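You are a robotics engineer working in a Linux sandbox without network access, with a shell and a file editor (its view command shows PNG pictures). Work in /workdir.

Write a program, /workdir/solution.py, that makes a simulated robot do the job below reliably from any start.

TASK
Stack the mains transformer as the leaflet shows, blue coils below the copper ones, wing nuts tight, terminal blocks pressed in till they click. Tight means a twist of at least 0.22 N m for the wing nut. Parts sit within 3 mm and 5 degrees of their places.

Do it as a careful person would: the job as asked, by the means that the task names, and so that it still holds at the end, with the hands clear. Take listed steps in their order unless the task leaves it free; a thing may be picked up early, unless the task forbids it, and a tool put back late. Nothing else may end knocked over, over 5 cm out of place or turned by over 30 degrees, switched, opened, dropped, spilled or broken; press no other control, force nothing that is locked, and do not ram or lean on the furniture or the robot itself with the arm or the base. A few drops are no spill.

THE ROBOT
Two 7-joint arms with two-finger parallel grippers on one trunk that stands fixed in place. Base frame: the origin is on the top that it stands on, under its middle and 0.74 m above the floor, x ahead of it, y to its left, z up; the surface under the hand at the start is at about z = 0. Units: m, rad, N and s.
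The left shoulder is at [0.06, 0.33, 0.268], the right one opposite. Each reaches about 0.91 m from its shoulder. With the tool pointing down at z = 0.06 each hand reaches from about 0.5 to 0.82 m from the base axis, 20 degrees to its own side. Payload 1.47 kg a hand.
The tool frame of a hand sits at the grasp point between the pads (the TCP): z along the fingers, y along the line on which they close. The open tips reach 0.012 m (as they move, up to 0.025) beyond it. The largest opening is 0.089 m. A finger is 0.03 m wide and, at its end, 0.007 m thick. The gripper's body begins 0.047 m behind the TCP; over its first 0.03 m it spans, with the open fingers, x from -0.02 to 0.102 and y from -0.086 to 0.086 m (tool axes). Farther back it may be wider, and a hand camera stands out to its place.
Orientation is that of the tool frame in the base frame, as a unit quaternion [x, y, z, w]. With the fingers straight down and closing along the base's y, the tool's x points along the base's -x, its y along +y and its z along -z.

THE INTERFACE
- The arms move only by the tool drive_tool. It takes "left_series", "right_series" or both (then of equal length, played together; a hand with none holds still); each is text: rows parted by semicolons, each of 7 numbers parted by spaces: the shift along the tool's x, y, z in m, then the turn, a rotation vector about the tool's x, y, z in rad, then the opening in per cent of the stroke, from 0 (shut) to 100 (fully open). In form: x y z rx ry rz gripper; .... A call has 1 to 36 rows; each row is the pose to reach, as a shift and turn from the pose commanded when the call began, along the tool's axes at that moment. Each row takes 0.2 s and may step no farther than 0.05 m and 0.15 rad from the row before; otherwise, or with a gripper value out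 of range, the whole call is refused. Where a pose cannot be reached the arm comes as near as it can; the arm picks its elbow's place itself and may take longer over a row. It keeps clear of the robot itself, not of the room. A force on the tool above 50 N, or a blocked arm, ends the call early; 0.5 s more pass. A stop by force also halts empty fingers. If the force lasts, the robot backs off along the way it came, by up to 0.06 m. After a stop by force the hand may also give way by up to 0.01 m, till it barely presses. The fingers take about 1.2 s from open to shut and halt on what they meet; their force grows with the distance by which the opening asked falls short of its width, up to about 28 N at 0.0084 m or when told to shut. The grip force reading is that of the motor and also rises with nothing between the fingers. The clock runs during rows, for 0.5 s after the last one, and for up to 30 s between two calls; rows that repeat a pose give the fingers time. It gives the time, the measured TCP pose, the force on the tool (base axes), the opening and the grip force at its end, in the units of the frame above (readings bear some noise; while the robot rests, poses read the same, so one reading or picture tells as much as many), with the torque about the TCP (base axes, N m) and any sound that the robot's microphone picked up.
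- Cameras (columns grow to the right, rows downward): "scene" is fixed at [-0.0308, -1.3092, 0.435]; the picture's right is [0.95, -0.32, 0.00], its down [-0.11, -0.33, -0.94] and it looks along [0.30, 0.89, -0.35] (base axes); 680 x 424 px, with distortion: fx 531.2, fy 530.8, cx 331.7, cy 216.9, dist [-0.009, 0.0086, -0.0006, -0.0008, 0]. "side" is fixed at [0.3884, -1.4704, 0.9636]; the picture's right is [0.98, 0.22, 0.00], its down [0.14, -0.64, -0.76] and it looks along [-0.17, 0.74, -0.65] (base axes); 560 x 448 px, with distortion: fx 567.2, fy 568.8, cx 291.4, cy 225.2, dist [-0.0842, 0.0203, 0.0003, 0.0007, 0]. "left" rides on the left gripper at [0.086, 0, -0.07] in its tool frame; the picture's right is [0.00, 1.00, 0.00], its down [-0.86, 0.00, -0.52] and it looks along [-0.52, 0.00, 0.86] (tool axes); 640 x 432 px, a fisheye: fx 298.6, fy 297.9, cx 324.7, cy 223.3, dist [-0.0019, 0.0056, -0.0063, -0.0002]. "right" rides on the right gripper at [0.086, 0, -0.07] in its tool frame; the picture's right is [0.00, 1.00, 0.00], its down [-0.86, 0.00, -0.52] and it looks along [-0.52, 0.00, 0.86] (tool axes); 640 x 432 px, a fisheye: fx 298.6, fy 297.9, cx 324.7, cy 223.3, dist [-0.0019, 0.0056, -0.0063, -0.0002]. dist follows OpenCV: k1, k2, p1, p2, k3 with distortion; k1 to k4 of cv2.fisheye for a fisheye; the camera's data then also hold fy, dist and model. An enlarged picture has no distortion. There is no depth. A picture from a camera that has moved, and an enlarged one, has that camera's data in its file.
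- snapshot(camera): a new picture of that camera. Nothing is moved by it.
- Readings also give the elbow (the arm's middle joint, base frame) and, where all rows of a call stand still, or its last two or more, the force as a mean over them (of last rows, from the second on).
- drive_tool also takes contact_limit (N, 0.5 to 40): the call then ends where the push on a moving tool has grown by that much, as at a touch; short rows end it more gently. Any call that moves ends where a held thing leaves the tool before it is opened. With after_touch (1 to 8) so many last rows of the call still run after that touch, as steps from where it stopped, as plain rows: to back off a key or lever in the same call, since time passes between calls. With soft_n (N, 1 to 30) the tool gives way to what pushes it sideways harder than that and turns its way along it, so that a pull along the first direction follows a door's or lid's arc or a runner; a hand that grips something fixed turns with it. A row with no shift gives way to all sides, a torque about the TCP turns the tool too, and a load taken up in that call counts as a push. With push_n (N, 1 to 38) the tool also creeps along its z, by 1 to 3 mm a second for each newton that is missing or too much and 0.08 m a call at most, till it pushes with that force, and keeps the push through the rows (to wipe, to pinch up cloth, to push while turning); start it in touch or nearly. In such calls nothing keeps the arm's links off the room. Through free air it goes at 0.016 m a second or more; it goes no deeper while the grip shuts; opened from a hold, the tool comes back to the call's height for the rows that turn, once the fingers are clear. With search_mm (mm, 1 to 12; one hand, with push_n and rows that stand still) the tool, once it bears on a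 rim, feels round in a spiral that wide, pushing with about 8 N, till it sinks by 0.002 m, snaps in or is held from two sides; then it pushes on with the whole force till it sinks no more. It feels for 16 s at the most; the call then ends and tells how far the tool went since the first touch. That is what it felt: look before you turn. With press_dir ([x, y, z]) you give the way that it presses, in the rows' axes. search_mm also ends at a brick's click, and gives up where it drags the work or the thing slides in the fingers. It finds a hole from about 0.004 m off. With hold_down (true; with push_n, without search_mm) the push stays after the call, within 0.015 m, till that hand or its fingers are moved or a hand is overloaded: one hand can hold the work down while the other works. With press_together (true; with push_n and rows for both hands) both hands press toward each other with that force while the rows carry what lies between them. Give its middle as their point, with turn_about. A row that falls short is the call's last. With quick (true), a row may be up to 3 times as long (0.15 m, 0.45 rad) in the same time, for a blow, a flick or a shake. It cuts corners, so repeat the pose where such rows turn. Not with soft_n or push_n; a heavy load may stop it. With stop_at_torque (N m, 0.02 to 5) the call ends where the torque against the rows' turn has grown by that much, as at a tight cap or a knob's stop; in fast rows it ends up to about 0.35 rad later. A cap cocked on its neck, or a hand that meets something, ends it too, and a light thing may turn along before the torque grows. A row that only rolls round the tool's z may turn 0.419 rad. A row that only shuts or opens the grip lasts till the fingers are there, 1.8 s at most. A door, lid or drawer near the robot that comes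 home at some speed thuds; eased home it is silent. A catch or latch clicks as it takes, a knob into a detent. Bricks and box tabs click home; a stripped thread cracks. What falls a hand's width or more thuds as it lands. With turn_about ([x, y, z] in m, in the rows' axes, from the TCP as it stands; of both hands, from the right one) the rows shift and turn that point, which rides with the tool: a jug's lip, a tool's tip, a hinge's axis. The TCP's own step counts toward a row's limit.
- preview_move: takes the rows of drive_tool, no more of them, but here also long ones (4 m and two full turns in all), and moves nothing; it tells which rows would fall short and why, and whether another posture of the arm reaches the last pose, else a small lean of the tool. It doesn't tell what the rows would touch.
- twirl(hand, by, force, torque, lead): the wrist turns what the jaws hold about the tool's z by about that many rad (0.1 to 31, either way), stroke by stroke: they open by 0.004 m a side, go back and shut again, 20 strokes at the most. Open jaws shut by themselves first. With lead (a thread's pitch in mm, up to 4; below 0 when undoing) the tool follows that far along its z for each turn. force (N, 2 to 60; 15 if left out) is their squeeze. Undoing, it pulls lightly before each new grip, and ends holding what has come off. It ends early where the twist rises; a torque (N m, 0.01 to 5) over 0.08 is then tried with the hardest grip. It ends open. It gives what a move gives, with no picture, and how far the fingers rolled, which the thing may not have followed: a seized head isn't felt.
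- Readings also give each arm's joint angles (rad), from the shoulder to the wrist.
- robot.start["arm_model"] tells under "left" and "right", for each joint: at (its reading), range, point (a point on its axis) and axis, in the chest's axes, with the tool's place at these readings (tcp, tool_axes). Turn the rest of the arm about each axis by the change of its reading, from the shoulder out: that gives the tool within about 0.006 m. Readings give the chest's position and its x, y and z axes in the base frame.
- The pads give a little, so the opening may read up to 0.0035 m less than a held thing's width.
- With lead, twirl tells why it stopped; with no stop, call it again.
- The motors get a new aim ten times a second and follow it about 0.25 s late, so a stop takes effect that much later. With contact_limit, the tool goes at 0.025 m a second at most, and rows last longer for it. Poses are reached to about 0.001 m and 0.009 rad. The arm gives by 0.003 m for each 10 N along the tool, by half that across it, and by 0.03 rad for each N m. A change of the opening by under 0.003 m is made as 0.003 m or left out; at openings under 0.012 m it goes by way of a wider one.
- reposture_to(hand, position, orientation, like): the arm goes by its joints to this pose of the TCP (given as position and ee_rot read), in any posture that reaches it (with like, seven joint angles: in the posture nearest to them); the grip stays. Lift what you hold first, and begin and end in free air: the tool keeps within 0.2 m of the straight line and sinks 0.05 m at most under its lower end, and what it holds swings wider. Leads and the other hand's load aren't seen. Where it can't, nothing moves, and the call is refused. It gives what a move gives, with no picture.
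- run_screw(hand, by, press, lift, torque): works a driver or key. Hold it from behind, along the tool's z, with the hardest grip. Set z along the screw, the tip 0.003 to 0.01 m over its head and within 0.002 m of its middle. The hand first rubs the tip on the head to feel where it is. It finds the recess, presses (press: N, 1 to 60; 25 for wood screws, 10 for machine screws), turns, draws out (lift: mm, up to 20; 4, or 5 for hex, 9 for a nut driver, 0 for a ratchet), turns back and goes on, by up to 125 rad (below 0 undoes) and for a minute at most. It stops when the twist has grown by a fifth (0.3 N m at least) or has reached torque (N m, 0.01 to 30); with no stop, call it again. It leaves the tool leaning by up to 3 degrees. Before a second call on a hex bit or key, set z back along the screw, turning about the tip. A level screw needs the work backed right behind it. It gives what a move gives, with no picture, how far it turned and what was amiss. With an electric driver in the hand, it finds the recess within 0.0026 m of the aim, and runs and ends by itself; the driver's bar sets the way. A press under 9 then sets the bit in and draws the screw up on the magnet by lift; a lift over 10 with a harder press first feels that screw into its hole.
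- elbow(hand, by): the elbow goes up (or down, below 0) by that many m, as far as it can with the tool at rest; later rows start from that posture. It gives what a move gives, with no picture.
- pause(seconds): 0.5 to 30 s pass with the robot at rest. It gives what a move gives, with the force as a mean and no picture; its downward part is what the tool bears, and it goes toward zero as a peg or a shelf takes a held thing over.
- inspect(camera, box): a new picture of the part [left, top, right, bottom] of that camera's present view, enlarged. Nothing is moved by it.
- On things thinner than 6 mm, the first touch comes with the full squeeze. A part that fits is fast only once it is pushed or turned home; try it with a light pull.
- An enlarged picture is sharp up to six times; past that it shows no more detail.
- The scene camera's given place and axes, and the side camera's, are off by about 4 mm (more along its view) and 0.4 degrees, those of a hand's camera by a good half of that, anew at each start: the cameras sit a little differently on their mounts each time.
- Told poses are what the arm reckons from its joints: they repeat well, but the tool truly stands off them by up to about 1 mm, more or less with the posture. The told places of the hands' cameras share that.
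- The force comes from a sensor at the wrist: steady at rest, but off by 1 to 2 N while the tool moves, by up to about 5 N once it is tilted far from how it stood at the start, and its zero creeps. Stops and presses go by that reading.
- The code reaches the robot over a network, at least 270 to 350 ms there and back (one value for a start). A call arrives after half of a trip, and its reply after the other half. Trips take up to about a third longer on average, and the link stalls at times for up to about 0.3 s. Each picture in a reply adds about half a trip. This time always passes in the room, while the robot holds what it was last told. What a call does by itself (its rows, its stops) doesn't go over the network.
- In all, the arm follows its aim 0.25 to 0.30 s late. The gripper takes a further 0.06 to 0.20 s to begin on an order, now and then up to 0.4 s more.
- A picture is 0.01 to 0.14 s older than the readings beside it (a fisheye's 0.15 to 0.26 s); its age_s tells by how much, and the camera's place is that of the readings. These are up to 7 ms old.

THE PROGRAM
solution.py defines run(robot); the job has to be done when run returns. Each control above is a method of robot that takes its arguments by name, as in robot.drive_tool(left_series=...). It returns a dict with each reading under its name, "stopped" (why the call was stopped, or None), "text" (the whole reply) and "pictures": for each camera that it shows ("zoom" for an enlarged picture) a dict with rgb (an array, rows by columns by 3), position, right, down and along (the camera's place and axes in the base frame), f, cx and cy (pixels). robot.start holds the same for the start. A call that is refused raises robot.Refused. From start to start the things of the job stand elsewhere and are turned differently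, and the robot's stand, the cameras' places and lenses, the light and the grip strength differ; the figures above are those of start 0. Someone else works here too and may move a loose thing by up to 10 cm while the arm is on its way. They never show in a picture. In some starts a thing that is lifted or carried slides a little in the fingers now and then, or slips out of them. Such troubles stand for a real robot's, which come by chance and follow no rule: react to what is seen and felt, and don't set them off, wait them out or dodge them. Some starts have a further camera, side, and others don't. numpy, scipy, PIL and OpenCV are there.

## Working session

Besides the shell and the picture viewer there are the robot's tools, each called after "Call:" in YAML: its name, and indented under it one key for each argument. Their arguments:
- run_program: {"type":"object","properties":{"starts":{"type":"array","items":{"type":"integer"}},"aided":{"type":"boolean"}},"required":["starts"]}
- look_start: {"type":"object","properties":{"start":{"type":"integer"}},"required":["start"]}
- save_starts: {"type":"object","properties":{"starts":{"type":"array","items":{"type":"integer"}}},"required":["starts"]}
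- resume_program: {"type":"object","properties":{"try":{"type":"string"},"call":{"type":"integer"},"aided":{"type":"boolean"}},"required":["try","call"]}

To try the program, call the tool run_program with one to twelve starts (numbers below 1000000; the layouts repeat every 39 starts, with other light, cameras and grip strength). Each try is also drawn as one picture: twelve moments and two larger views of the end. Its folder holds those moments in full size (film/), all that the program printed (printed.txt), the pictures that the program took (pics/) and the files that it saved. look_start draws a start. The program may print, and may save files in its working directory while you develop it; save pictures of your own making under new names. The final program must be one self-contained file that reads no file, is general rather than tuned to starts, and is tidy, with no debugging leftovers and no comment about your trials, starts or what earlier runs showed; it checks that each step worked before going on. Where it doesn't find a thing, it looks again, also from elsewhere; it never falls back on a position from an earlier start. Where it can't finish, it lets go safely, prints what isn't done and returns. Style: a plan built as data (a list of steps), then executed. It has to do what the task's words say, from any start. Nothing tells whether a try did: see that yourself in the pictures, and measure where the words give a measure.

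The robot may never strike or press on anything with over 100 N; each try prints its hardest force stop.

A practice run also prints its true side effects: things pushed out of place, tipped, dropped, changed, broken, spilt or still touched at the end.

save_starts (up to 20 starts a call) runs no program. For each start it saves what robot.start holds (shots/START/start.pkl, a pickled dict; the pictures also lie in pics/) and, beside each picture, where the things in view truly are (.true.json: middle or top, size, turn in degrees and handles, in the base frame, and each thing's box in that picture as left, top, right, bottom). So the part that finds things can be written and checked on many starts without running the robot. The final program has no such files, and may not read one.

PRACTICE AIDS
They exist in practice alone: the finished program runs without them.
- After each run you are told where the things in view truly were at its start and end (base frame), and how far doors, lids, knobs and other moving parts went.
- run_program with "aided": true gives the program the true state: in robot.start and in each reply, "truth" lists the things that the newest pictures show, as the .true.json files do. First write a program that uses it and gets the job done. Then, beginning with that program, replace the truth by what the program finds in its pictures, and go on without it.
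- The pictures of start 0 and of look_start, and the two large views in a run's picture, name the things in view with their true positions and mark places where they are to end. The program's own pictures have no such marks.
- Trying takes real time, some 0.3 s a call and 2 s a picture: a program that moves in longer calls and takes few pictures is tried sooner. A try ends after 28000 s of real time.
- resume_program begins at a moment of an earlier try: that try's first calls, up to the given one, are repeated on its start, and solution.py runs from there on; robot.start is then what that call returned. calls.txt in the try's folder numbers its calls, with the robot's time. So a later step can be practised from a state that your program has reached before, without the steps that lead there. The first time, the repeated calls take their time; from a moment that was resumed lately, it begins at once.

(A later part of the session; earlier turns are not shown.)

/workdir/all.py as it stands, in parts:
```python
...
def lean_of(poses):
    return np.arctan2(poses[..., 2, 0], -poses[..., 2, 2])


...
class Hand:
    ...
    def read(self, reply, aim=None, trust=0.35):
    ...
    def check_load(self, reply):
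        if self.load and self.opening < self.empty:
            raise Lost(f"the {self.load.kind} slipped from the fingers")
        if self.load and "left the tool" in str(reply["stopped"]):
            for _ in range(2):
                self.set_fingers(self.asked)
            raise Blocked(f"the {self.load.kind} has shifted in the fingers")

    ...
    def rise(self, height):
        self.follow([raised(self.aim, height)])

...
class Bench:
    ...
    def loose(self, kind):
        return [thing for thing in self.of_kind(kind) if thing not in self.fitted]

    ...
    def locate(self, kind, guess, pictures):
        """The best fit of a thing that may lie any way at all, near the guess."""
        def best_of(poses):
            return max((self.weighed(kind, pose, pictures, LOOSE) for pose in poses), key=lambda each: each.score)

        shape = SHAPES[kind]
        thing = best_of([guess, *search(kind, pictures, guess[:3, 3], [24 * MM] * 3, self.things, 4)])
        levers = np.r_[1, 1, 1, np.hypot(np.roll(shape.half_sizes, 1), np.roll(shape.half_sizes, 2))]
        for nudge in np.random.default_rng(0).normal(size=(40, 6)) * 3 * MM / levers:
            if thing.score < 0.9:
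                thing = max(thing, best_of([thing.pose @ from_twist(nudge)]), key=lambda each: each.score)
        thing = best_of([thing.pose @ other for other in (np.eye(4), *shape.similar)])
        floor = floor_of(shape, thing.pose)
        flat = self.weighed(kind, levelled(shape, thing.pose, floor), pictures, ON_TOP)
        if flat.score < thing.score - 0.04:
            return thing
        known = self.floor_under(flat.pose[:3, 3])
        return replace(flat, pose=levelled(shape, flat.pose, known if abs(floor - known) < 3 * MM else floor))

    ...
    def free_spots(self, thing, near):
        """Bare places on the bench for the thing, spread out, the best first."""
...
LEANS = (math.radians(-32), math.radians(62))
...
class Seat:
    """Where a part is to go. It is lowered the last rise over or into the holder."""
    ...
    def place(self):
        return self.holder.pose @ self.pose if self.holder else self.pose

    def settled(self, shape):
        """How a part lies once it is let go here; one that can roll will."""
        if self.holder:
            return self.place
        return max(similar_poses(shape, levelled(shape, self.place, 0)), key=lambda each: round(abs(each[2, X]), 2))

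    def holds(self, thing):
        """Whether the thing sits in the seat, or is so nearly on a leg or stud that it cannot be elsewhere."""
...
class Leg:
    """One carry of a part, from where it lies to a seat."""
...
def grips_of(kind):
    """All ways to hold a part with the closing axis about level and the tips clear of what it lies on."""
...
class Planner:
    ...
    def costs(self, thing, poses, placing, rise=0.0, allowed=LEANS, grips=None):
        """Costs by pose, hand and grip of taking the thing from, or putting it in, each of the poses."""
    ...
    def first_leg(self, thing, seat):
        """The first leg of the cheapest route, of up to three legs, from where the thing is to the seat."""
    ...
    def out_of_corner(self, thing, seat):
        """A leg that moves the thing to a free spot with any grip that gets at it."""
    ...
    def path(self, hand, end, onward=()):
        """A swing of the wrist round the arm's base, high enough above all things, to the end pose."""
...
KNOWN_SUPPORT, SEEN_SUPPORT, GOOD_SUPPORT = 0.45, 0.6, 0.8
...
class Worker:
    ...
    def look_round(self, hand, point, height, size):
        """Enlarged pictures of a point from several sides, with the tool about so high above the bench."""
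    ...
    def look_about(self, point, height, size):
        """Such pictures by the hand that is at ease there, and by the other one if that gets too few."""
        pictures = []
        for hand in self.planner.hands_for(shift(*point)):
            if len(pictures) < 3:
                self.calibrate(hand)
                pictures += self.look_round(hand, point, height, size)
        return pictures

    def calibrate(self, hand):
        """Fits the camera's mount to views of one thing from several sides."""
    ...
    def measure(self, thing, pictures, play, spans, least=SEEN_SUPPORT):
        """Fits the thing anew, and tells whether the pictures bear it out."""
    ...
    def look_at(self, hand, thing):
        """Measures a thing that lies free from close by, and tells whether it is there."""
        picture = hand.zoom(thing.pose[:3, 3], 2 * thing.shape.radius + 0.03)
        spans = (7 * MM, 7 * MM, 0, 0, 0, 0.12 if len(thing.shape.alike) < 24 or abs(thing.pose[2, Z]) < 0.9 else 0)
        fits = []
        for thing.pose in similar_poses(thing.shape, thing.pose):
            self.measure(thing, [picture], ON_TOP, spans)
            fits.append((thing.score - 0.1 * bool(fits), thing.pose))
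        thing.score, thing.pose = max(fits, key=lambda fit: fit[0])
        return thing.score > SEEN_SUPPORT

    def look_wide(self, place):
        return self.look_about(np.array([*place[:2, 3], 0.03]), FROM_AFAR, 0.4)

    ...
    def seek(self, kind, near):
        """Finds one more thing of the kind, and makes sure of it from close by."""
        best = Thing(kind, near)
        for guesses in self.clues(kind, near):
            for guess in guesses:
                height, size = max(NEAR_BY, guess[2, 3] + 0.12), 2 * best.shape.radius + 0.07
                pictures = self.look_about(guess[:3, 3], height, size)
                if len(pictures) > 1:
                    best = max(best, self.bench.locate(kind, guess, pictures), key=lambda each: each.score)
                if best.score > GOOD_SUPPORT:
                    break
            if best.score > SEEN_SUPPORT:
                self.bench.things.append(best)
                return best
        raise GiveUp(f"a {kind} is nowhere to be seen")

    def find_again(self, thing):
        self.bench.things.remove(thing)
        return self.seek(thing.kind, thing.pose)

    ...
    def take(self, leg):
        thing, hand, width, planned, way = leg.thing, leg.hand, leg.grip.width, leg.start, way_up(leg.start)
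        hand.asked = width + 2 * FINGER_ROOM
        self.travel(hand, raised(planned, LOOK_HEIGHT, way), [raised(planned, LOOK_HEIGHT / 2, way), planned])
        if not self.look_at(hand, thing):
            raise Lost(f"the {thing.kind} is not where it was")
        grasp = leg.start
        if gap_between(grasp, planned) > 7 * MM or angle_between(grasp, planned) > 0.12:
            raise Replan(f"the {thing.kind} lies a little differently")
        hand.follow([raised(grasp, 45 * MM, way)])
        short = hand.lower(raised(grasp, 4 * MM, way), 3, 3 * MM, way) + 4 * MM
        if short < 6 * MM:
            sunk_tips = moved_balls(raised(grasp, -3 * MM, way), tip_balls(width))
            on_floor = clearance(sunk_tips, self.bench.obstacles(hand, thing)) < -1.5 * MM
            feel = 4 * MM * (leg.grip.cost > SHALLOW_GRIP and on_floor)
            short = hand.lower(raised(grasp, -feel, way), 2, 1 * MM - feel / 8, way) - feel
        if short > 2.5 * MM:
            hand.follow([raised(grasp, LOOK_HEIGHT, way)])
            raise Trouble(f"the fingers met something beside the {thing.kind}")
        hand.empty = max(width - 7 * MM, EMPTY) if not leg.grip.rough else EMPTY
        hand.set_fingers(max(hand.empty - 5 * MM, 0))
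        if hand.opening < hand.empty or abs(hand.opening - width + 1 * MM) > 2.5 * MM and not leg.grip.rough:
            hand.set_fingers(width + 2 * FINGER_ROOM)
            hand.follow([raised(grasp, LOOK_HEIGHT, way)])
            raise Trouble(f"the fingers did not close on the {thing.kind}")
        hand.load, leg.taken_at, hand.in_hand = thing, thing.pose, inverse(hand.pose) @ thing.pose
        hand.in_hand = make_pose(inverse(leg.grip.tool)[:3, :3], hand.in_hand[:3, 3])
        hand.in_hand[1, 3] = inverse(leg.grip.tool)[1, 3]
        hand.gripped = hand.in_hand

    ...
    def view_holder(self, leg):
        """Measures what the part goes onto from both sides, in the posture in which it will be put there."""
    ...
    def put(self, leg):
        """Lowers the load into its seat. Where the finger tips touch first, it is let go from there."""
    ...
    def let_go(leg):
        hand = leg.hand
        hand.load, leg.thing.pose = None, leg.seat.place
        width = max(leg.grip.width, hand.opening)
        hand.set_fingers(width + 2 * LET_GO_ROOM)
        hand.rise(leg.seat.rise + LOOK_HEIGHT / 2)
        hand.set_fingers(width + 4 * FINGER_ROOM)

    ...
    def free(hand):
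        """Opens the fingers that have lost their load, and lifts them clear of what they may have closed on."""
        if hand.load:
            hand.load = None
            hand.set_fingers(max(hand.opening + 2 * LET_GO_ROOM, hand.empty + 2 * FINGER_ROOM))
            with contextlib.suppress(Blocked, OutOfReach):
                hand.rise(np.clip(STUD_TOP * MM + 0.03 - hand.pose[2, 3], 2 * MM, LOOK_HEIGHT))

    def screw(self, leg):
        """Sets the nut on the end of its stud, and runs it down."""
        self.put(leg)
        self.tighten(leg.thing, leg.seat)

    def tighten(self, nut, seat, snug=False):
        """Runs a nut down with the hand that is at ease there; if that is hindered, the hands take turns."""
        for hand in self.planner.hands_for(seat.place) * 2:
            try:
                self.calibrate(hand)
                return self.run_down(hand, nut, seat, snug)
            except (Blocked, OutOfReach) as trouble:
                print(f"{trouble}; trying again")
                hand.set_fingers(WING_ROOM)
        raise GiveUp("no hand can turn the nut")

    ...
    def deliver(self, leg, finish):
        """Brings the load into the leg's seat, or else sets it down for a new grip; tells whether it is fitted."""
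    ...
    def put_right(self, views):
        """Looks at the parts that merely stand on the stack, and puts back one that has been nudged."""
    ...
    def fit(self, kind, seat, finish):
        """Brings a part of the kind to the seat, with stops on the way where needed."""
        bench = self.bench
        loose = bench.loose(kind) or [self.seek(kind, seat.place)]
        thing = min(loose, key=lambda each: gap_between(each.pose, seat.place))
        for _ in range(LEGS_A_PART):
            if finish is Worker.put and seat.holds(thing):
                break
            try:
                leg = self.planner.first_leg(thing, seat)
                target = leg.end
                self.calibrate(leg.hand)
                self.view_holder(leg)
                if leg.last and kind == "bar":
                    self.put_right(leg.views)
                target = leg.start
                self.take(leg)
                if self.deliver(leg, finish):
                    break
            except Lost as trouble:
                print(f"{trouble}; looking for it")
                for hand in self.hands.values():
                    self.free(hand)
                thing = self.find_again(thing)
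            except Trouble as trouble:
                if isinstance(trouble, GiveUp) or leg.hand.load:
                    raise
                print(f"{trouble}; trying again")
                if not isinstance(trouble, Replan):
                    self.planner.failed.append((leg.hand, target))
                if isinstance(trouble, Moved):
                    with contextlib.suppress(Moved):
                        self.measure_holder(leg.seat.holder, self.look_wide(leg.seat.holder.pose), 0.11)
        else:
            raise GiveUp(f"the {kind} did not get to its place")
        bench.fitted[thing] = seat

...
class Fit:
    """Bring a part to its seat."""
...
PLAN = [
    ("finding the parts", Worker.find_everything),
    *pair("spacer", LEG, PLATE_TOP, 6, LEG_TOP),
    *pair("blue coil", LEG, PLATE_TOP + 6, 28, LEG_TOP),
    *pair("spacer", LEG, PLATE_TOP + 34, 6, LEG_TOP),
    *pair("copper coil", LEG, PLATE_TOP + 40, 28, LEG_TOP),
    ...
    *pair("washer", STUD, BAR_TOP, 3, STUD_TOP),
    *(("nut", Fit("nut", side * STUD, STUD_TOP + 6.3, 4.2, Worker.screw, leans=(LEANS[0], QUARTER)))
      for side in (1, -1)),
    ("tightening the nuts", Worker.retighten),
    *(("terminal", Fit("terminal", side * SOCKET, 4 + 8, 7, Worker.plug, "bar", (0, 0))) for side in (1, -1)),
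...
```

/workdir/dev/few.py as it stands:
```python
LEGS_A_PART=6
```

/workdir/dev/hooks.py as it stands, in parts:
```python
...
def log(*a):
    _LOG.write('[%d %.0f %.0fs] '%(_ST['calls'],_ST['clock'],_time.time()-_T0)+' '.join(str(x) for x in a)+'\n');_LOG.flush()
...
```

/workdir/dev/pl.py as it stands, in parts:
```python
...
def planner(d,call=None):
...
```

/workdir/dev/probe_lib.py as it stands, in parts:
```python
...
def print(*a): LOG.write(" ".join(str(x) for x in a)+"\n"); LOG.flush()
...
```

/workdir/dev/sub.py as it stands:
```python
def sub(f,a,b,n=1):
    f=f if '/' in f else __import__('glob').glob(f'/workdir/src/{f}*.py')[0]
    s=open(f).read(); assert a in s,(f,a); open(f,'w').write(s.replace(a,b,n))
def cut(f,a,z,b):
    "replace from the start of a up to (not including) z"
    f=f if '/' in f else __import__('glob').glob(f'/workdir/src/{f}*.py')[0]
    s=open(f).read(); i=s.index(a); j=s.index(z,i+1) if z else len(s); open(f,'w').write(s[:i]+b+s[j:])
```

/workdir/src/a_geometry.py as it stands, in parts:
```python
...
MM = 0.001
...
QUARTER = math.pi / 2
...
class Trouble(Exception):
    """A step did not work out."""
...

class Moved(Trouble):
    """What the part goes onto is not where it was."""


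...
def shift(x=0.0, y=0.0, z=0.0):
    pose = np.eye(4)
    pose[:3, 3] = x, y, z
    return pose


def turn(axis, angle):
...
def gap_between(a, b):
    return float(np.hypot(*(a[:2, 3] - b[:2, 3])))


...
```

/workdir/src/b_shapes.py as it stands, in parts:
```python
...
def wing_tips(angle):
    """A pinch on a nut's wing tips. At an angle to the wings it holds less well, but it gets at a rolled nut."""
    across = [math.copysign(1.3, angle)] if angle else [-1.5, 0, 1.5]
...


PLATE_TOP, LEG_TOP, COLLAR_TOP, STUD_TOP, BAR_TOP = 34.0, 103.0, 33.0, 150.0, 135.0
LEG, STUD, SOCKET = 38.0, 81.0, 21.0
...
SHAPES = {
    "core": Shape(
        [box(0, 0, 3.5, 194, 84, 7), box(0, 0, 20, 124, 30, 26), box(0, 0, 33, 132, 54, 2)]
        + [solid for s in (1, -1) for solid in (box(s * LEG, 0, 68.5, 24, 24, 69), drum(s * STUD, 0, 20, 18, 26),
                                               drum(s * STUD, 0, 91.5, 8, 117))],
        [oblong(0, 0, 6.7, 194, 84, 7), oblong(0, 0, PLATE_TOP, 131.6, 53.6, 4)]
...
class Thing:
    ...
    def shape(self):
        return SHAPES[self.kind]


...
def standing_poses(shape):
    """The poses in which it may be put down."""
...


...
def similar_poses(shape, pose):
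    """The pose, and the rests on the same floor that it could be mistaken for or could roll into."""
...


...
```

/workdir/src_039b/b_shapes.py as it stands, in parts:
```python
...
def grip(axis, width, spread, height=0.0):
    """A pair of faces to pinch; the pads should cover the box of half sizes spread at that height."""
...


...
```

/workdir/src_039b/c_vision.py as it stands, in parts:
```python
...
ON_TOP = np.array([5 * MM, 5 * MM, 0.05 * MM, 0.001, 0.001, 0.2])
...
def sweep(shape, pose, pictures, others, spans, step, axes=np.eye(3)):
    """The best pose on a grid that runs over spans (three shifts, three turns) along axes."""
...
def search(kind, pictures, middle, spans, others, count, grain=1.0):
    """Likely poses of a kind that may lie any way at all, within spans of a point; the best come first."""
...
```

```bash
cd /workdir && python3 - <<'E'
import sys;sys.path.append('dev')
from sub import *
sub('a','''class Moved(Trouble):''','''class BadGrip(Trouble):
    """The fingers did not get hold of the part."""


class Moved(Trouble):''')
sub('g','raise Trouble(f"the fingers met something','raise BadGrip(f"the fingers met something')
sub('g','raise Trouble(f"the fingers did not close','raise BadGrip(f"the fingers did not close')
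sub('g','hand.load, leg.thing.pose = None, leg.seat.place','hand.load, leg.thing.pose = None, leg.seat.settled(leg.thing.shape)')
cut('g','''        spans = (7 * MM, 7 * MM, 0, 0, 0, 0.12 if''','''    def look_wide''','''        shape, expected = thing.shape, thing.pose
        shows_heading = len(shape.alike) < 24 or abs(expected[2, Z]) < 0.9
        for span, angle in ((7 * MM, 0.12), (16 * MM, 0.5)):
            fits = []
            for thing.pose in similar_poses(shape, expected):
                self.measure(thing, [picture], ON_TOP, (span, span, 0, 0, 0, angle * shows_heading))
                fits.append((thing.score - 0.1 * bool(fits), thing.pose))
            thing.score, thing.pose = max(fits, key=lambda fit: fit[0])
            if thing.score > GOOD_SUPPORT:
                break
        return thing.score > SEEN_SUPPORT

''')
sub('g','''                pictures += self.look_round(hand, point, height, size)
        return pictures
''','''                more = self.look_round(hand, point, height, size)
                pictures = more + pictures * (len(more) < 3)
        return pictures
''')
sub('g','''                if best.score > GOOD_SUPPORT:
                    break
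            if best.score > SEEN_SUPPORT:
''','''                if best.score > 0.85 * best.shape.crisp:
                    break
            if best.score > 0.7 * best.shape.crisp:
''')
cut('g','    def screw(self, leg):','    def tighten(','')
cut('g','''        for _ in range(LEGS_A_PART):
            if finish''','''            except Lost as trouble:
                print(f"{trouble}; looking''','''        for _ in range(LEGS_A_PART):
            try:
                if finish is Worker.plug or not seat.holds(thing):
                    leg = self.planner.first_leg(thing, seat)
                    target = leg.end
                    self.calibrate(leg.hand)
                    self.view_holder(leg)
                    if leg.last and kind == "bar":
                        self.put_right(leg.views)
                    target = leg.start
                    self.take(leg)
                    if not self.deliver(leg, finish):
                        continue
                if thing.shape.spins:
                    self.tighten(thing, seat)
                break
''')
sub('g','''                if not isinstance(trouble, Replan):
                    self.planner.failed.append((leg.hand, target))
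''','''                if not isinstance(trouble, Replan):
                    self.planner.failed.append((leg.hand, target))
                if isinstance(trouble, BadGrip):
                    self.planner.failed += [(hand, target) for hand in self.hands.values()]
''')
sub('h','''    *(("nut", Fit("nut", side * STUD, STUD_TOP + 6.3, 4.2, Worker.screw, leans=(LEANS[0], QUARTER)))
      for side in (1, -1)),
''','''    *(("nut", Fit("nut", side * STUD, STUD_TOP + 6.3, 4.2, leans=(LEANS[0], QUARTER))) for side in (1, -1)),
''')
sub('e','''        thing = best_of([guess, *search(kind, pictures, guess[:3, 3], [24 * MM] * 3, self.things, 4)])
''','''        thing = best_of([guess, *search(kind, pictures, guess[:3, 3], [24 * MM] * 3, self.things, 4)])
        thing = best_of([thing.pose, sweep(shape, thing.pose, pictures, self.things, (0, 0, 0, 0, 0, math.pi), 2 * MM)])
''')
E
sed -n 330,490p src/c_vision.py; cat dev/few.py dev/drops.py; cat build.py
```

```text
    """How well the colour within the thing's outline fits."""
    points = to_world(pose, shape.inner)
    votes = [vote for picture in pictures for vote in
             colour_match(picture.balanced(picture.project(points)), shape.colour)[picture.unhidden(points, others)]]
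    return float(np.sum(votes) / max(len(votes), 1))


def cast_edges(shape, pose, sight):
    """The edges that show along the line of sight: their points and directions in the base's axes."""
    eye = to_local(pose, pose[:3, 3] - sight)
    edges = shape.outline(eye)
    edges = edges[~hidden_by(shape.solids, eye, edges[:, :3], 0.45 * MM)]
    return to_world(pose, edges[:, :3]), edges[:, 3:] @ pose[:3, :3].T


def kernel_of(points, tangents, face, cell, half):
    """Edges and points of the thing's own colour, all in a plane, as a correlation kernel."""
    kernel = np.zeros((2 * half + 1, 2 * half + 1, 3), np.float32)
    columns, rows = np.rint(points / cell + half).astype(int).T
    np.add.at(kernel[..., :2], (rows, columns), doubled(unit(tangents)) / len(rows))
    columns, rows = np.rint(face / cell + half).astype(int).T
    np.add.at(kernel[..., 2], (rows, columns), 0.5 / len(rows))
    return kernel


def face_template(shape, heading, cell):
    points, tangents = cast_edges(shape, turn(Z, heading) @ shape.rests[0].pose, np.array([0, 1e-3, -5]))
    level = (abs(points[:, 2] - shape.face.level) < 2.5 * MM) & (abs(tangents[:, 2]) < 0.5)
    half = math.ceil(np.linalg.norm(points[level, :2], axis=1).max() / cell) + 1
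    spots = shape.face.points @ turn(Z, heading)[:2, :2].T
    return kernel_of(points[level, :2], tangents[level, :2], spots, cell, half)


def layers_of(picture, plane, colour, trusted):
    """The picture laid out on a plane: the edges, where they are trusted, and the lack of the colour."""
    pixels = picture.project(plane)
    middle = plane[len(plane) // 2, plane.shape[1] // 2]
    blur = 0.4 * np.linalg.norm(plane[0, 1] - plane[0, 0]) / picture.pixel_size(middle)
    view = blurred(picture.balanced(pixels, blur * (blur > 1)), 0.5)
    layers = np.dstack([edge_field(view, 1.0) * sample(trusted, pixels), colour_match(view, colour) - 1])
    return np.where(picture.inside(pixels)[..., None], layers, (0, 0, -1)).astype(np.float32)


def detect(kind, floor, picture, area, others, count):
    """Likely poses of a kind laid out on a floor, from its upper face; area is x, y from and to."""
    shape = SHAPES[kind]
    cell = float(np.clip(shape.radius / 25, 1.4 * MM, 3 * MM))
    margin = shape.radius + 2 * cell
    xs, ys = (np.arange(area[k] - margin, area[k + 2] + margin, cell) for k in (X, Y))
    plane = np.dstack([*np.meshgrid(xs, ys), np.full((len(ys), len(xs)), floor + shape.face.level)])
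    layers = layers_of(picture, plane, shape.colour, 1 - picture.explained(others))
    best, headings = np.full(plane.shape[:2], -1.0), np.zeros(plane.shape[:2])
    for heading in np.arange(0, shape.face.period + 1e-6, min(2.2 * cell / shape.radius, 0.2)):
        kernel = face_template(shape, heading, cell)
        scores = np.pad(cv2.matchTemplate(layers, kernel, cv2.TM_CCORR), len(kernel) // 2, constant_values=-1)
        headings[scores > best] = heading
        best = np.maximum(best, scores)
    best[(plane[..., :2] < area[:2]).any(2) | (plane[..., :2] > area[2:]).any(2)] = -1
    poses = (shift(*plane[peak][:2], floor) @ turn(Z, headings[peak]) @ shape.rests[0].pose
             for peak in peaks(best - 0.15, plane, max(0.012, 0.3 * shape.radius)))
    free = (pose for pose in poses
            if all(distance_to(t.shape.solids, to_local(t.pose, pose[:3, 3])) > -1 * MM for t in others))
    return list(itertools.islice(free, count))


@functools.cache
def all_tips(kind, spacing):
    """Turns that tip a kind in all ways that look different, its rests first."""
    shape, ups = SHAPES[kind], np.zeros((0, 3))
    turns = np.array(shape.alike + shape.similar * bool(shape.marks))[:, :3, :3]
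    rests = [(lying.pose[2, :3], 0.1) for lying in shape.rests]
    for up, apart in rests + [(up, spacing) for up in unit(np.random.default_rng(0).normal(size=(2000, 3)))]:
        if (turns @ up @ ups.T).max(initial=0) < math.cos(apart):
            ups = np.vstack([ups, up])
    return [tipped_up(np.eye(4), up) for up in ups]


def body_template(shape, pose, sight, cell, half):
    """The whole thing, cast along the line of sight on the level of its middle."""
    cast = np.vstack([np.eye(2), -sight[:2] / sight[2]])
    points, tangents = cast_edges(shape, pose, sight)
    return kernel_of(points @ cast, tangents @ cast, to_world(pose, shape.inner) @ cast, cell, half)


def fresh_layers(picture, planes, colour, others, cell):
    """For each plane, its layers without what the other things account for, and where it shows."""
    trusted = picture.off_known_edges(others, 2.5 * cell)
    for plane in planes:
        shown = picture.unhidden(plane.reshape(-1, 3), others).reshape(*plane.shape[:2], 1).astype(np.float32)
        yield layers_of(picture, plane, colour, trusted) * shown, shown[..., 0]


def peaks(scores, places, apart):
    """The indices of the highest scores that lie apart, the highest first."""
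    while scores.max(initial=0) > 0:
        peak = np.unravel_index(scores.argmax(), scores.shape)
        scores[np.linalg.norm(places - places[peak], axis=-1) < apart] = 0
        yield peak


def busy_spots(kind, pictures, area, others):
    """Points at which edges of all directions crowd in the colour of a small thing; the best come first."""
    shape, cell = SHAPES[kind], 1.4 * MM
    blur = 0.45 * shape.radius / cell
    xs, ys = (np.arange(area[k], area[k + 2], cell) for k in (X, Y))
    planes = np.stack(np.meshgrid(xs, ys, np.arange(0.01, 0.16, 0.02)), -1).transpose(2, 0, 1, 3)
    total, count = np.zeros((2, *planes.shape[:3]))
    for picture in pictures:
        for k, (layers, shown) in enumerate(fresh_layers(picture, planes, shape.colour, others, cell)):
            edges = layers[..., :2]
            crowd = blurred(np.linalg.norm(edges, axis=2), blur) - np.linalg.norm(blurred(edges, blur), axis=2)
            total[k] += np.sqrt(np.maximum(crowd, 0) * blurred((1 + layers[..., 2]) * shown, 0.7 * blur))
            count[k] += blurred(shown, blur)
    scores = total / (count + 0.7) * np.array([is_borne(shape, plane, others, cell) for plane in planes])
    return (planes[peak] for peak in peaks(scores, planes * (1, 1, 0.4), 25 * MM))


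def is_borne(shape, places, others, cell):
    """Whether a thing could lie with its middle at the places: near to something, and not within it."""
    gaps = np.array([places[..., Z], *(distance_to(t.shape.solids, to_local(t.pose, places)) for t in others)])
    bearers = [True, *(thing.kind not in ("robot", "leaflet") for thing in others)]
    return (gaps[bearers].min(0) < min(shape.radius, 55 * MM)) & (gaps.min(0) > -2 * cell)


def search(kind, pictures, middle, spans, others, count, grain=1.0):
    """Likely poses of a kind that may lie any way at all, within spans of a point; the best come first."""
    shape = SHAPES[kind]
    cell = grain * float(np.clip(shape.radius / 22, 1.3 * MM, 2.6 * MM))
    sights = [middle - picture.camera[:3, 3] for picture in pictures]
    half = math.ceil(shape.radius / cell / abs(unit(np.array(sights))[:, Z]).min()) + 1
    reach = math.ceil(spans[X] / cell)
    size = fft.next_fast_len(2 * (half + reach) + 1, True)
    ticks = (np.arange(size) - half - reach) * cell
    levels = np.arange(max(middle[Z] - spans[Z], 3 * MM), middle[Z] + spans[Z], 3.5 * cell)
    planes = np.stack(np.meshgrid(middle[X] + ticks, middle[Y] + ticks, levels), -1).transpose(2, 0, 1, 3)
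    places = planes[:, half:half + 2 * reach + 1, half:half + 2 * reach + 1]
    borne = np.array([is_borne(shape, level, others, cell) for level in places], bool).reshape(places.shape[:3])
    if not borne.any():
        return []
    planes, places, borne = (each[borne.any((1, 2))] for each in (planes, places, borne))
    spectra = [[layers for layers, _ in fresh_layers(picture, planes, shape.colour, others, cell)]
               for picture in pictures]
    spectra = fft.rfft2(np.concatenate(spectra, -1).transpose(0, 3, 1, 2))
    turns = [turn(Z, heading) @ tip for tip in all_tips(kind, 0.24 * grain ** 2)
             for heading in np.arange(0, 2 * math.pi, 2.5 * cell / shape.radius)]
    best, which = np.full(borne.shape, -1.0, np.float32), np.zeros(borne.shape, int)
    for k, pose in enumerate(turns):
        kernels = np.dstack([body_template(shape, pose, sight, cell, half) for sight in sights])
        product = np.einsum("lcyx,cyx->lyx", spectra, fft.rfft2(kernels.transpose(2, 0, 1), (size, size)).conj())
        scores = fft.irfft2(product, (size, size))[:, :2 * reach + 1, :2 * reach + 1] / len(pictures)
        better = (scores > best) & borne
        best[better], which[better] = scores[better], k
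    return [shift(*places[peak]) @ turns[which[peak]]
            for peak in itertools.islice(peaks(best, places, spans[X] / 6), count)]


LEGS_A_PART=6
# ---- dev: opens the fingers at a random moment of a carry, to practise the recovery
_D=dict(rows=None,rng=None,done=set(),p=_DROP_P if '_DROP_P' in globals() else 0.5)
def _arm_drop(r,c,w,leg):
    if _D['rng'] is None: _D['rng']=np.random.default_rng(int(abs(w.robot.start['pictures']['scene']['position'][0])*1e6) if 'scene' in w.robot.start['pictures'] else 1)
    _D['rows']=None
    if id(leg.thing) not in _D['done'] and leg.thing.kind not in _D['done'] and _D['rng'].random()<_D['p']:
        _D['rows']=_D['rng'].uniform(0.15,1.0)
    _D['done'].add(id(leg.thing))
_wrap(Worker,'take',None,_arm_drop)
_drive=Hand.drive
def _dropping(self,rows,trust=.35,**o):
    if self.load and _D['rows'] is not None and not o and len(rows)>4:
        k=min(int(_D['rows']*len(rows)),len(rows)-1);_D['rows']=None;_D['done'].add(self.load.kind)
        rows=(rows+rows[-1:]*3)[:min(k+3,36)];ser=self.series(rows);key=list(ser)[0];R=[r.split() for r in ser[key].split(';')]
        for r in R[k:]: r[6]='%.2f'%min(100,100*(self.opening+.012)/STROKE)
        self.asked=self.opening+.012
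        self.read(self.robot.drive_tool(**{key:';'.join(' '.join(r) for r in R)}));log('DROPPED',self.load.kind,'at',_tool(rows[k]))
        raise Lost('dropped')
    return _drive(self,rows,trust,**o)
Hand.drive=_dropping
import glob,sys,base64,pickle
# build.py [hooks] [other dev files] [RUN:CALL]  -- RUN:CALL embeds runs/RUN/v/stateCALL.pkl for resume_program
src=''.join(open(f).read() for f in sorted(glob.glob('/workdir/src/*.py')))
for extra in sys.argv[1:]:
    if ':' in extra:
        run,call=extra.split(':')[:2]; f=glob.glob(f'/workdir/runs/{run}*/v/state{int(call):04d}.pkl')[0]; raw=open(f,'rb').read()
        step=sum(bool(t[2]) for t in pickle.loads(raw)['things']) if extra.count(':')==1 else int(extra.split(':')[2])
        src+=f'\n_RESUME=({base64.b64encode(raw)!r},{step},{int(call)})\n'; print('resume',f,'at step',step)
    else: src+='\n\n'+open(f'/workdir/dev/{extra}.py').read()
compile(src,'solution.py','exec');open('/workdir/solution.py','w').write(src);print(len(src.splitlines()),'lines')
```

```bash
cd /workdir && cat > dev/nutexp.py <<'E'
# ---- dev: nut grip experiment
ASLANT=0.23
def _variant(deg,cover=0.1):
    S=SHAPES['nut'];keep=S.pinches,S.least_cover
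    S.pinches=[wing_tips(s*math.radians(deg)) for s in ((1,-1) if deg else (1,))];S.least_cover=cover
    g=grips_of.__wrapped__('nut');S.pinches,S.least_cover=keep
    return [replace(x,cost=x.cost-9*math.radians(deg)+(1 if deg else 0)) for x in g]
def _state(t):
    up=t.pose[2,:3]
    return 'upright' if up[2]>.9 else 'tip' if up[2]<-.3 else 'rolled' if abs(up[0])>.2 else 'side'
def _exp(w):
    p=w.planner;S=SHAPES['nut'];V={d:_variant(d) for d in(0,6,9.15,12.3)};V[18.3]=_variant(18.3)
    nut=min(w.bench.loose('nut'),key=lambda t:p.costs(t,[t.pose],False,grips=V[0]).min()+3*(t.pose[2,3]>.012))
    side=[S.rests[0].pose];k=0
    for trial in range(26):
        st=_state(nut)
        try:
            if st=='rolled':
                d=(9.15,6,12.3,9.15,9.15,6,12.3)[k%7];target=side if k%3 else S.tilts[1::2];k+=1
            elif st=='side': d=0;target=S.tilts[::2] if trial%2 else side
            else: d=0;target=side
            grips=V[d]
            if st=='rolled': grips=[g for g in grips if abs(lean_of(nut.pose@g.tool))<(.05 if k%7!=4 else .3) and (k%7!=4 or abs(lean_of(nut.pose@g.tool))>.2)] or grips
            start=p.costs(nut,[nut.pose],False,grips=grips)[0];best=None
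            for tg in(target,side,standing_poses(S)):
                for spot in itertools.islice(w.bench.free_spots(nut,np.array([.33,np.clip(nut.pose[1,3],-.45,.3)])),2):
                    group=[Seat(spot@turn(Z,j*math.pi/6)@s) for s in tg for j in range(12)]
                    c=start+p.costs(nut,[s.place for s in group],True,grips=grips)
                    if np.isfinite(c.min()):
                        c+=np.minimum(p.costs(nut,[s.settled(S) for s in group],False).min((1,2)),20)[:,None,None]
                        i,h,g=np.unravel_index(c.argmin(),c.shape)
                        if best is None or c.min()<best[0]: best=(c.min(),Leg(nut,p.hands[h],grips[g],group[i],False))
                if best: break
            leg=best[1] if best else p.out_of_corner(nut,Seat(shift(.33,nut.pose[1,3])))
            hand=leg.hand;w.calibrate(hand)
            tag='EXP %s a%.0f l%.0f>%.0f up%.0f c%.1f'%(st,d,math.degrees(lean_of(leg.start)),math.degrees(lean_of(leg.end)),math.degrees(math.acos(leg.seat.place[2,2])),leg.grip.cost)
            ops=[];w.take(leg);ops.append('dz%.1f'%((hand.pose-leg.start)[2,3]*1e3));ops.append('%.1f'%(hand.opening*1e3))
            hand.rise(40*MM);ops.append('%.1f'%(hand.opening*1e3))
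            hand.read(w.robot.pause(seconds=15),hand.aim,0);hand.check_load({'stopped':None});ops.append('%.1f'%(hand.opening*1e3))
            w.put(leg);log(tag,*ops,'->',_state(nut),'%.0fmm'%(gap_between(nut.pose,leg.seat.place)*1e3))
        except Replan as e: continue
        except Trouble as e:
            log(tag,*ops,'FAIL',e)
            for h in w.hands.values(): w.free(h)
            if isinstance(e,Lost): nut=w.find_again(nut)
PLAN[1:]=[('exp',_exp)]
E
python3 build.py hooks nutexp
```

```text
2556 lines
```

Call:
run_program:
  starts: [7,16,10,14,9,17]

```text
start 7: the program ran to its end; ended at 438 s after 158 calls; force stops 0; side effects: none; picture: runs/040_start7/film.png
truly, at the start (base frame, m): transformer core middle [0.388, -0.074, 0.075], turned -169.0 degrees; iron yoke middle [0.437, 0.377, 0.012], turned -14.0 degrees; clamp bar middle [0.212, 0.041, 0.016], turned -103.0 degrees; fibre spacer middle [0.329, 0.146, 0.02], turned -91.0 degrees; primary coil middle [0.382, 0.283, 0.014], turned 37.0 degrees; fibre spacer middle [0.327, 0.062, 0.02], turned -91.0 degrees; secondary coil middle [0.187, -0.444, 0.014], turned 143.0 degrees; stud sleeve middle [0.448, -0.271, 0.057], turned -107.0 degrees; steel washer middle [0.324, -0.233, 0.02], turned -107.0 degrees; fibre spacer middle [0.413, 0.144, 0.02], turned -91.0 degrees; primary coil middle [0.195, 0.288, 0.014], turned 30.0 degrees; fibre spacer middle [0.411, 0.06, 0.02], turned -91.0 degrees; secondary coil middle [0.164, -0.168, 0.014], turned -177.0 degrees; stud sleeve middle [0.414, -0.386, 0.057], turned -107.0 degrees; steel washer middle [0.289, -0.348, 0.02], turned -107.0 degrees; wing nut middle [0.295, -0.462, 0.008], turned 164.0 degrees
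truly, at the end (base frame, m): transformer core middle [0.388, -0.074, 0.075], turned -169.0 degrees; iron yoke middle [0.437, 0.377, 0.012], turned -14.0 degrees; clamp bar middle [0.212, 0.041, 0.016], turned -103.0 degrees; fibre spacer middle [0.329, 0.146, 0.02], turned -91.0 degrees; primary coil middle [0.382, 0.283, 0.014], turned 37.0 degrees; fibre spacer middle [0.327, 0.062, 0.02], turned -91.0 degrees; secondary coil middle [0.187, -0.444, 0.014], turned 143.0 degrees; stud sleeve middle [0.448, -0.271, 0.057], turned -107.0 degrees; steel washer middle [0.324, -0.233, 0.02], turned -107.0 degrees; fibre spacer middle [0.413, 0.144, 0.02], turned -91.0 degrees; primary coil middle [0.195, 0.288, 0.014], turned 30.0 degrees; fibre spacer middle [0.411, 0.06, 0.02], turned -91.0 degrees; secondary coil middle [0.164, -0.168, 0.014], turned -177.0 degrees; stud sleeve middle [0.414, -0.386, 0.057], turned -107.0 degrees; steel washer middle [0.289, -0.348, 0.02], turned -107.0 degrees; wing nut middle [0.295, -0.462, 0.008], turned 164.0 degrees
an_of(leg.start)),math.degrees(lean_of(leg.end)),math.degrees(math.acos(leg.seat.place[2,2])),leg.grip.cost)
                                                                                                                                  ~~~~~~~~~^^^^^^^^^^^^^^^^^^^^^
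ValueError: math domain error

start 16: the program ran to its end; ended at 1523 s after 530 calls; force stops 0; side effects: none; picture: runs/040_start16/film.png
truly, at the start (base frame, m): transformer core middle [0.317, 0.047, 0.075], turned -91.0 degrees; iron yoke middle [0.439, 0.192, 0.012], turned 45.0 degrees; clamp bar middle [0.209, 0.067, 0.016], turned -97.0 degrees; fibre spacer middle [0.203, 0.324, 0.02], turned -101.0 degrees; primary coil middle [0.279, 0.422, 0.014], turned 47.0 degrees; fibre spacer middle [0.187, 0.241, 0.02], turned -101.0 degrees; secondary coil middle [0.038, -0.108, 0.014], turned 36.0 degrees; stud sleeve middle [0.394, -0.111, 0.057], turned -90.0 degrees; steel washer middle [0.264, -0.11, 0.02], turned -90.0 degrees; fibre spacer middle [0.285, 0.308, 0.02], turned -101.0 degrees; primary coil middle [0.53, 0.314, 0.014], turned -47.0 degrees; fibre spacer middle [0.269, 0.226, 0.02], turned -101.0 degrees; secondary coil middle [0.445, -0.394, 0.014], turned -26.0 degrees; stud sleeve middle [0.393, -0.231, 0.057], turned -90.0 degrees; steel washer middle [0.263, -0.23, 0.02], turned -90.0 degrees; wing nut middle [0.203, -0.321, 0.008], turned 83.0 degrees
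truly, at the end (base frame, m): transformer core middle [0.317, 0.047, 0.075], turned -91.0 degrees; iron yoke middle [0.439, 0.192, 0.012], turned 45.0 degrees; clamp bar middle [0.209, 0.067, 0.016], turned -97.0 degrees; fibre spacer middle [0.203, 0.324, 0.02], turned -101.0 degrees; primary coil middle [0.279, 0.422, 0.014], turned 47.0 degrees; fibre spacer middle [0.187, 0.241, 0.02], turned -101.0 degrees; secondary coil middle [0.038, -0.108, 0.014], turned 36.0 degrees; stud sleeve middle [0.394, -0.111, 0.057], turned -90.0 degrees; steel washer middle [0.264, -0.11, 0.02], turned -90.0 degrees; fibre spacer middle [0.285, 0.308, 0.02], turned -101.0 degrees; primary coil middle [0.53, 0.314, 0.014], turned -47.0 degrees; fibre spacer middle [0.269, 0.226, 0.02], turned -101.0 degrees; secondary coil middle [0.445, -0.394, 0.014], turned -26.0 degrees; stud sleeve middle [0.393, -0.231, 0.057], turned -90.0 degrees; steel washer middle [0.263, -0.23, 0.02], turned -90.0 degrees; wing nut middle [0.203, -0.321, 0.008], turned 83.0 degrees

start 10: the program ran to its end; ended at 1768 s after 599 calls; force stops 0; side effects: none; picture: runs/040_start10/film.png
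truly, at the start (base frame, m): transformer core middle [0.36, -0.135, 0.075], turned 80.0 degrees; iron yoke middle [0.451, 0.183, 0.012], turned 159.0 degrees; clamp bar middle [0.231, -0.164, 0.016], turned -80.0 degrees; fibre spacer middle [0.256, 0.109, 0.02], turned -88.0 degrees; primary coil middle [0.121, 0.042, 0.014], turned 147.0 degrees; fibre spacer middle [0.26, 0.025, 0.02], turned -88.0 degrees; secondary coil middle [0.104, -0.501, 0.014], turned 156.0 degrees; stud sleeve middle [0.385, -0.34, 0.057], turned -90.0 degrees; steel washer middle [0.255, -0.34, 0.02], turned -90.0 degrees; fibre spacer middle [0.34, 0.112, 0.02], turned -88.0 degrees; primary coil middle [0.336, 0.293, 0.014], turned -61.0 degrees; fibre spacer middle [0.344, 0.029, 0.02], turned -88.0 degrees; secondary coil middle [0.219, -0.566, 0.014], turned -66.0 degrees; stud sleeve middle [0.385, -0.46, 0.057], turned -90.0 degrees; steel washer middle [0.255, -0.46, 0.02], turned -90.0 degrees; wing nut middle [0.471, -0.392, 0.008], turned 161.0 degrees
truly, at the end (base frame, m): transformer core middle [0.36, -0.135, 0.075], turned 80.0 degrees; iron yoke middle [0.451, 0.183, 0.012], turned 159.0 degrees; clamp bar middle [0.231, -0.164, 0.016], turned -80.0 degrees; fibre spacer middle [0.256, 0.109, 0.02], turned -88.0 degrees; primary coil middle [0.121, 0.042, 0.014], turned 147.0 degrees; fibre spacer middle [0.26, 0.025, 0.02], turned -88.0 degrees; secondary coil middle [0.104, -0.501, 0.014], turned 156.0 degrees; stud sleeve middle [0.385, -0.34, 0.057], turned -90.0 degrees; steel washer middle [0.255, -0.34, 0.02], turned -90.0 degrees; fibre spacer middle [0.34, 0.112, 0.02], turned -88.0 degrees; primary coil middle [0.336, 0.293, 0.014], turned -61.0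 degrees; fibre spacer middle [0.344, 0.029, 0.02], turned -88.0 degrees; secondary coil middle [0.219, -0.566, 0.014], turned -66.0 degrees; stud sleeve middle [0.385, -0.46, 0.057], turned -90.0 degrees; steel washer middle [0.255, -0.46, 0.02], turned -90.0 degrees; wing nut middle [0.345, -0.571, 0.011], turned -60.0 degrees

start 14: the program ran to its end; ended at 1709 s after 573 calls; force stops 0; side effects: none; picture: runs/040_start14/film.png
truly, at the start (base frame, m): transformer core middle [0.33, -0.188, 0.075], turned -88.0 degrees; iron yoke middle [0.114, 0.034, 0.012], turned -126.0 degrees; clamp bar middle [0.218, -0.124, 0.016], turned -86.0 degrees; fibre spacer middle [0.268, 0.115, 0.02], turned -77.0 degrees; primary coil middle [0.592, 0.071, 0.014], turned -49.0 degrees; fibre spacer middle [0.288, 0.033, 0.02], turned -77.0 degrees; secondary coil middle [0.532, -0.497, 0.014], turned -140.0 degrees; stud sleeve middle [0.389, -0.339, 0.057], turned -89.0 degrees; steel washer middle [0.259, -0.341, 0.02], turned -89.0 degrees; fibre spacer middle [0.35, 0.134, 0.02], turned -77.0 degrees; primary coil middle [0.262, 0.216, 0.014], turned 10.0 degrees; fibre spacer middle [0.369, 0.053, 0.02], turned -77.0 degrees; secondary coil middle [0.15, -0.555, 0.014], turned -101.0 degrees; stud sleeve middle [0.391, -0.459, 0.057], turned -89.0 degrees; steel washer middle [0.261, -0.461, 0.02], turned -89.0 degrees; wing nut middle [0.409, -0.053, 0.008], turned 69.0 degrees
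truly, at the end (base frame, m): transformer core middle [0.33, -0.188, 0.075], turned -88.0 degrees; iron yoke middle [0.114, 0.034, 0.012], turned -126.0 degrees; clamp bar middle [0.218, -0.124, 0.016], turned -86.0 degrees; fibre spacer middle [0.268, 0.115, 0.02], turned -77.0 degrees; primary coil middle [0.592, 0.071, 0.014], turned -49.0 degrees; fibre spacer middle [0.288, 0.033, 0.02], turned -77.0 degrees; secondary coil middle [0.532, -0.497, 0.014], turned -140.0 degrees; stud sleeve middle [0.389, -0.339, 0.057], turned -89.0 degrees; steel washer middle [0.259, -0.341, 0.02], turned -89.0 degrees; fibre spacer middle [0.35, 0.134, 0.02], turned -77.0 degrees; primary coil middle [0.262, 0.216, 0.014], turned 10.0 degrees; fibre spacer middle [0.369, 0.053, 0.02], turned -77.0 degrees; secondary coil middle [0.15, -0.555, 0.014], turned -101.0 degrees; stud sleeve middle [0.391, -0.459, 0.057], turned -89.0 degrees; steel washer middle [0.261, -0.461, 0.02], turned -89.0 degrees; wing nut middle [0.443, -0.047, 0.008], turned -150.0 degrees

start 9: the program ran to its end; ended at 1705 s after 558 calls; force stops 0; side effects: none; picture: runs/040_start9/film.png
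truly, at the start (base frame, m): transformer core middle [0.374, -0.289, 0.075], turned -134.0 degrees; iron yoke middle [0.398, 0.145, 0.012], turned 135.0 degrees; clamp bar middle [0.213, -0.306, 0.016], turned -88.0 degrees; fibre spacer middle [0.373, 0.029, 0.02], turned -98.0 degrees; primary coil middle [0.258, 0.152, 0.014], turned -14.0 degrees; fibre spacer middle [0.362, -0.054, 0.02], turned -98.0 degrees; secondary coil middle [0.118, -0.483, 0.014], turned -135.0 degrees; stud sleeve middle [0.452, -0.492, 0.057], turned -111.0 degrees; steel washer middle [0.33, -0.447, 0.02], turned -111.0 degrees; fibre spacer middle [0.456, 0.018, 0.02], turned -98.0 degrees; primary coil middle [0.14, -0.069, 0.014], turned -121.0 degrees; fibre spacer middle [0.445, -0.065, 0.02], turned -98.0 degrees; secondary coil middle [0.397, -0.698, 0.014], turned 136.0 degrees; stud sleeve middle [0.41, -0.605, 0.057], turned -111.0 degrees; steel washer middle [0.288, -0.559, 0.02], turned -111.0 degrees; wing nut middle [0.168, -0.137, 0.008], turned -157.0 degrees
truly, at the end (base frame, m): transformer core middle [0.374, -0.289, 0.075], turned -134.0 degrees; iron yoke middle [0.398, 0.145, 0.012], turned 135.0 degrees; clamp bar middle [0.213, -0.306, 0.016], turned -88.0 degrees; fibre spacer middle [0.373, 0.029, 0.02], turned -98.0 degrees; primary coil middle [0.258, 0.152, 0.014], turned -14.0 degrees; fibre spacer middle [0.362, -0.052, 0.02], turned -98.0 degrees; secondary coil middle [0.118, -0.483, 0.014], turned -135.0 degrees; stud sleeve middle [0.452, -0.492, 0.057], turned -111.0 degrees; steel washer middle [0.33, -0.447, 0.02], turned -111.0 degrees; fibre spacer middle [0.456, 0.018, 0.02], turned -98.0 degrees; primary coil middle [0.14, -0.069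, 0.014], turned -121.0 degrees; fibre spacer middle [0.445, -0.065, 0.02], turned -98.0 degrees; secondary coil middle [0.397, -0.698, 0.014], turned 136.0 degrees; stud sleeve middle [0.41, -0.605, 0.057], turned -111.0 degrees; steel washer middle [0.288, -0.559, 0.02], turned -111.0 degrees; wing nut middle [0.312, -0.169, 0.008], turned -11.0 degrees

start 17: the program ran to its end; ended at 996 s after 363 calls; force stops 0; side effects: none; picture: runs/040_start17/film.png
truly, at the start (base frame, m): transformer core middle [0.313, -0.021, 0.075], turned -91.0 degrees; iron yoke middle [0.321, 0.355, 0.012], turned 109.0 degrees; clamp bar middle [0.217, 0.005, 0.016], turned -89.0 degrees; fibre spacer middle [0.231, 0.237, 0.02], turned -83.0 degrees; primary coil middle [0.097, 0.228, 0.014], turned -64.0 degrees; fibre spacer middle [0.241, 0.154, 0.02], turned -83.0 degrees; secondary coil middle [0.167, -0.279, 0.014], turned -35.0 degrees; stud sleeve middle [0.385, -0.172, 0.057], turned -89.0 degrees; steel washer middle [0.255, -0.175, 0.02], turned -89.0 degrees; fibre spacer middle [0.314, 0.248, 0.02], turned -83.0 degrees; primary coil middle [0.234, 0.446, 0.014], turned -13.0 degrees; fibre spacer middle [0.325, 0.164, 0.02], turned -83.0 degrees; secondary coil middle [0.205, -0.423, 0.014], turned -174.0 degrees; stud sleeve middle [0.388, -0.292, 0.057], turned -89.0 degrees; steel washer middle [0.258, -0.295, 0.02], turned -89.0 degrees; wing nut middle [0.419, -0.425, 0.008], turned -68.0 degrees
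truly, at the end (base frame, m): transformer core middle [0.313, -0.021, 0.075], turned -91.0 degrees; iron yoke middle [0.321, 0.355, 0.012], turned 109.0 degrees; clamp bar middle [0.217, 0.005, 0.016], turned -89.0 degrees; fibre spacer middle [0.231, 0.237, 0.02], turned -83.0 degrees; primary coil middle [0.097, 0.228, 0.014], turned -64.0 degrees; fibre spacer middle [0.241, 0.154, 0.02], turned -83.0 degrees; secondary coil middle [0.167, -0.279, 0.014], turned -35.0 degrees; stud sleeve middle [0.385, -0.172, 0.057], turned -89.0 degrees; steel washer middle [0.255, -0.175, 0.02], turned -89.0 degrees; fibre spacer middle [0.314, 0.248, 0.02], turned -83.0 degrees; primary coil middle [0.234, 0.446, 0.014], turned -13.0 degrees; fibre spacer middle [0.325, 0.164, 0.02], turned -83.0 degrees; secondary coil middle [0.205, -0.423, 0.014], turned -174.0 degrees; stud sleeve middle [0.388, -0.292, 0.057], turned -89.0 degrees; steel washer middle [0.258, -0.295, 0.02], turned -89.0 degrees; wing nut middle [0.445, -0.43, 0.008], turned -60.0 degrees
```

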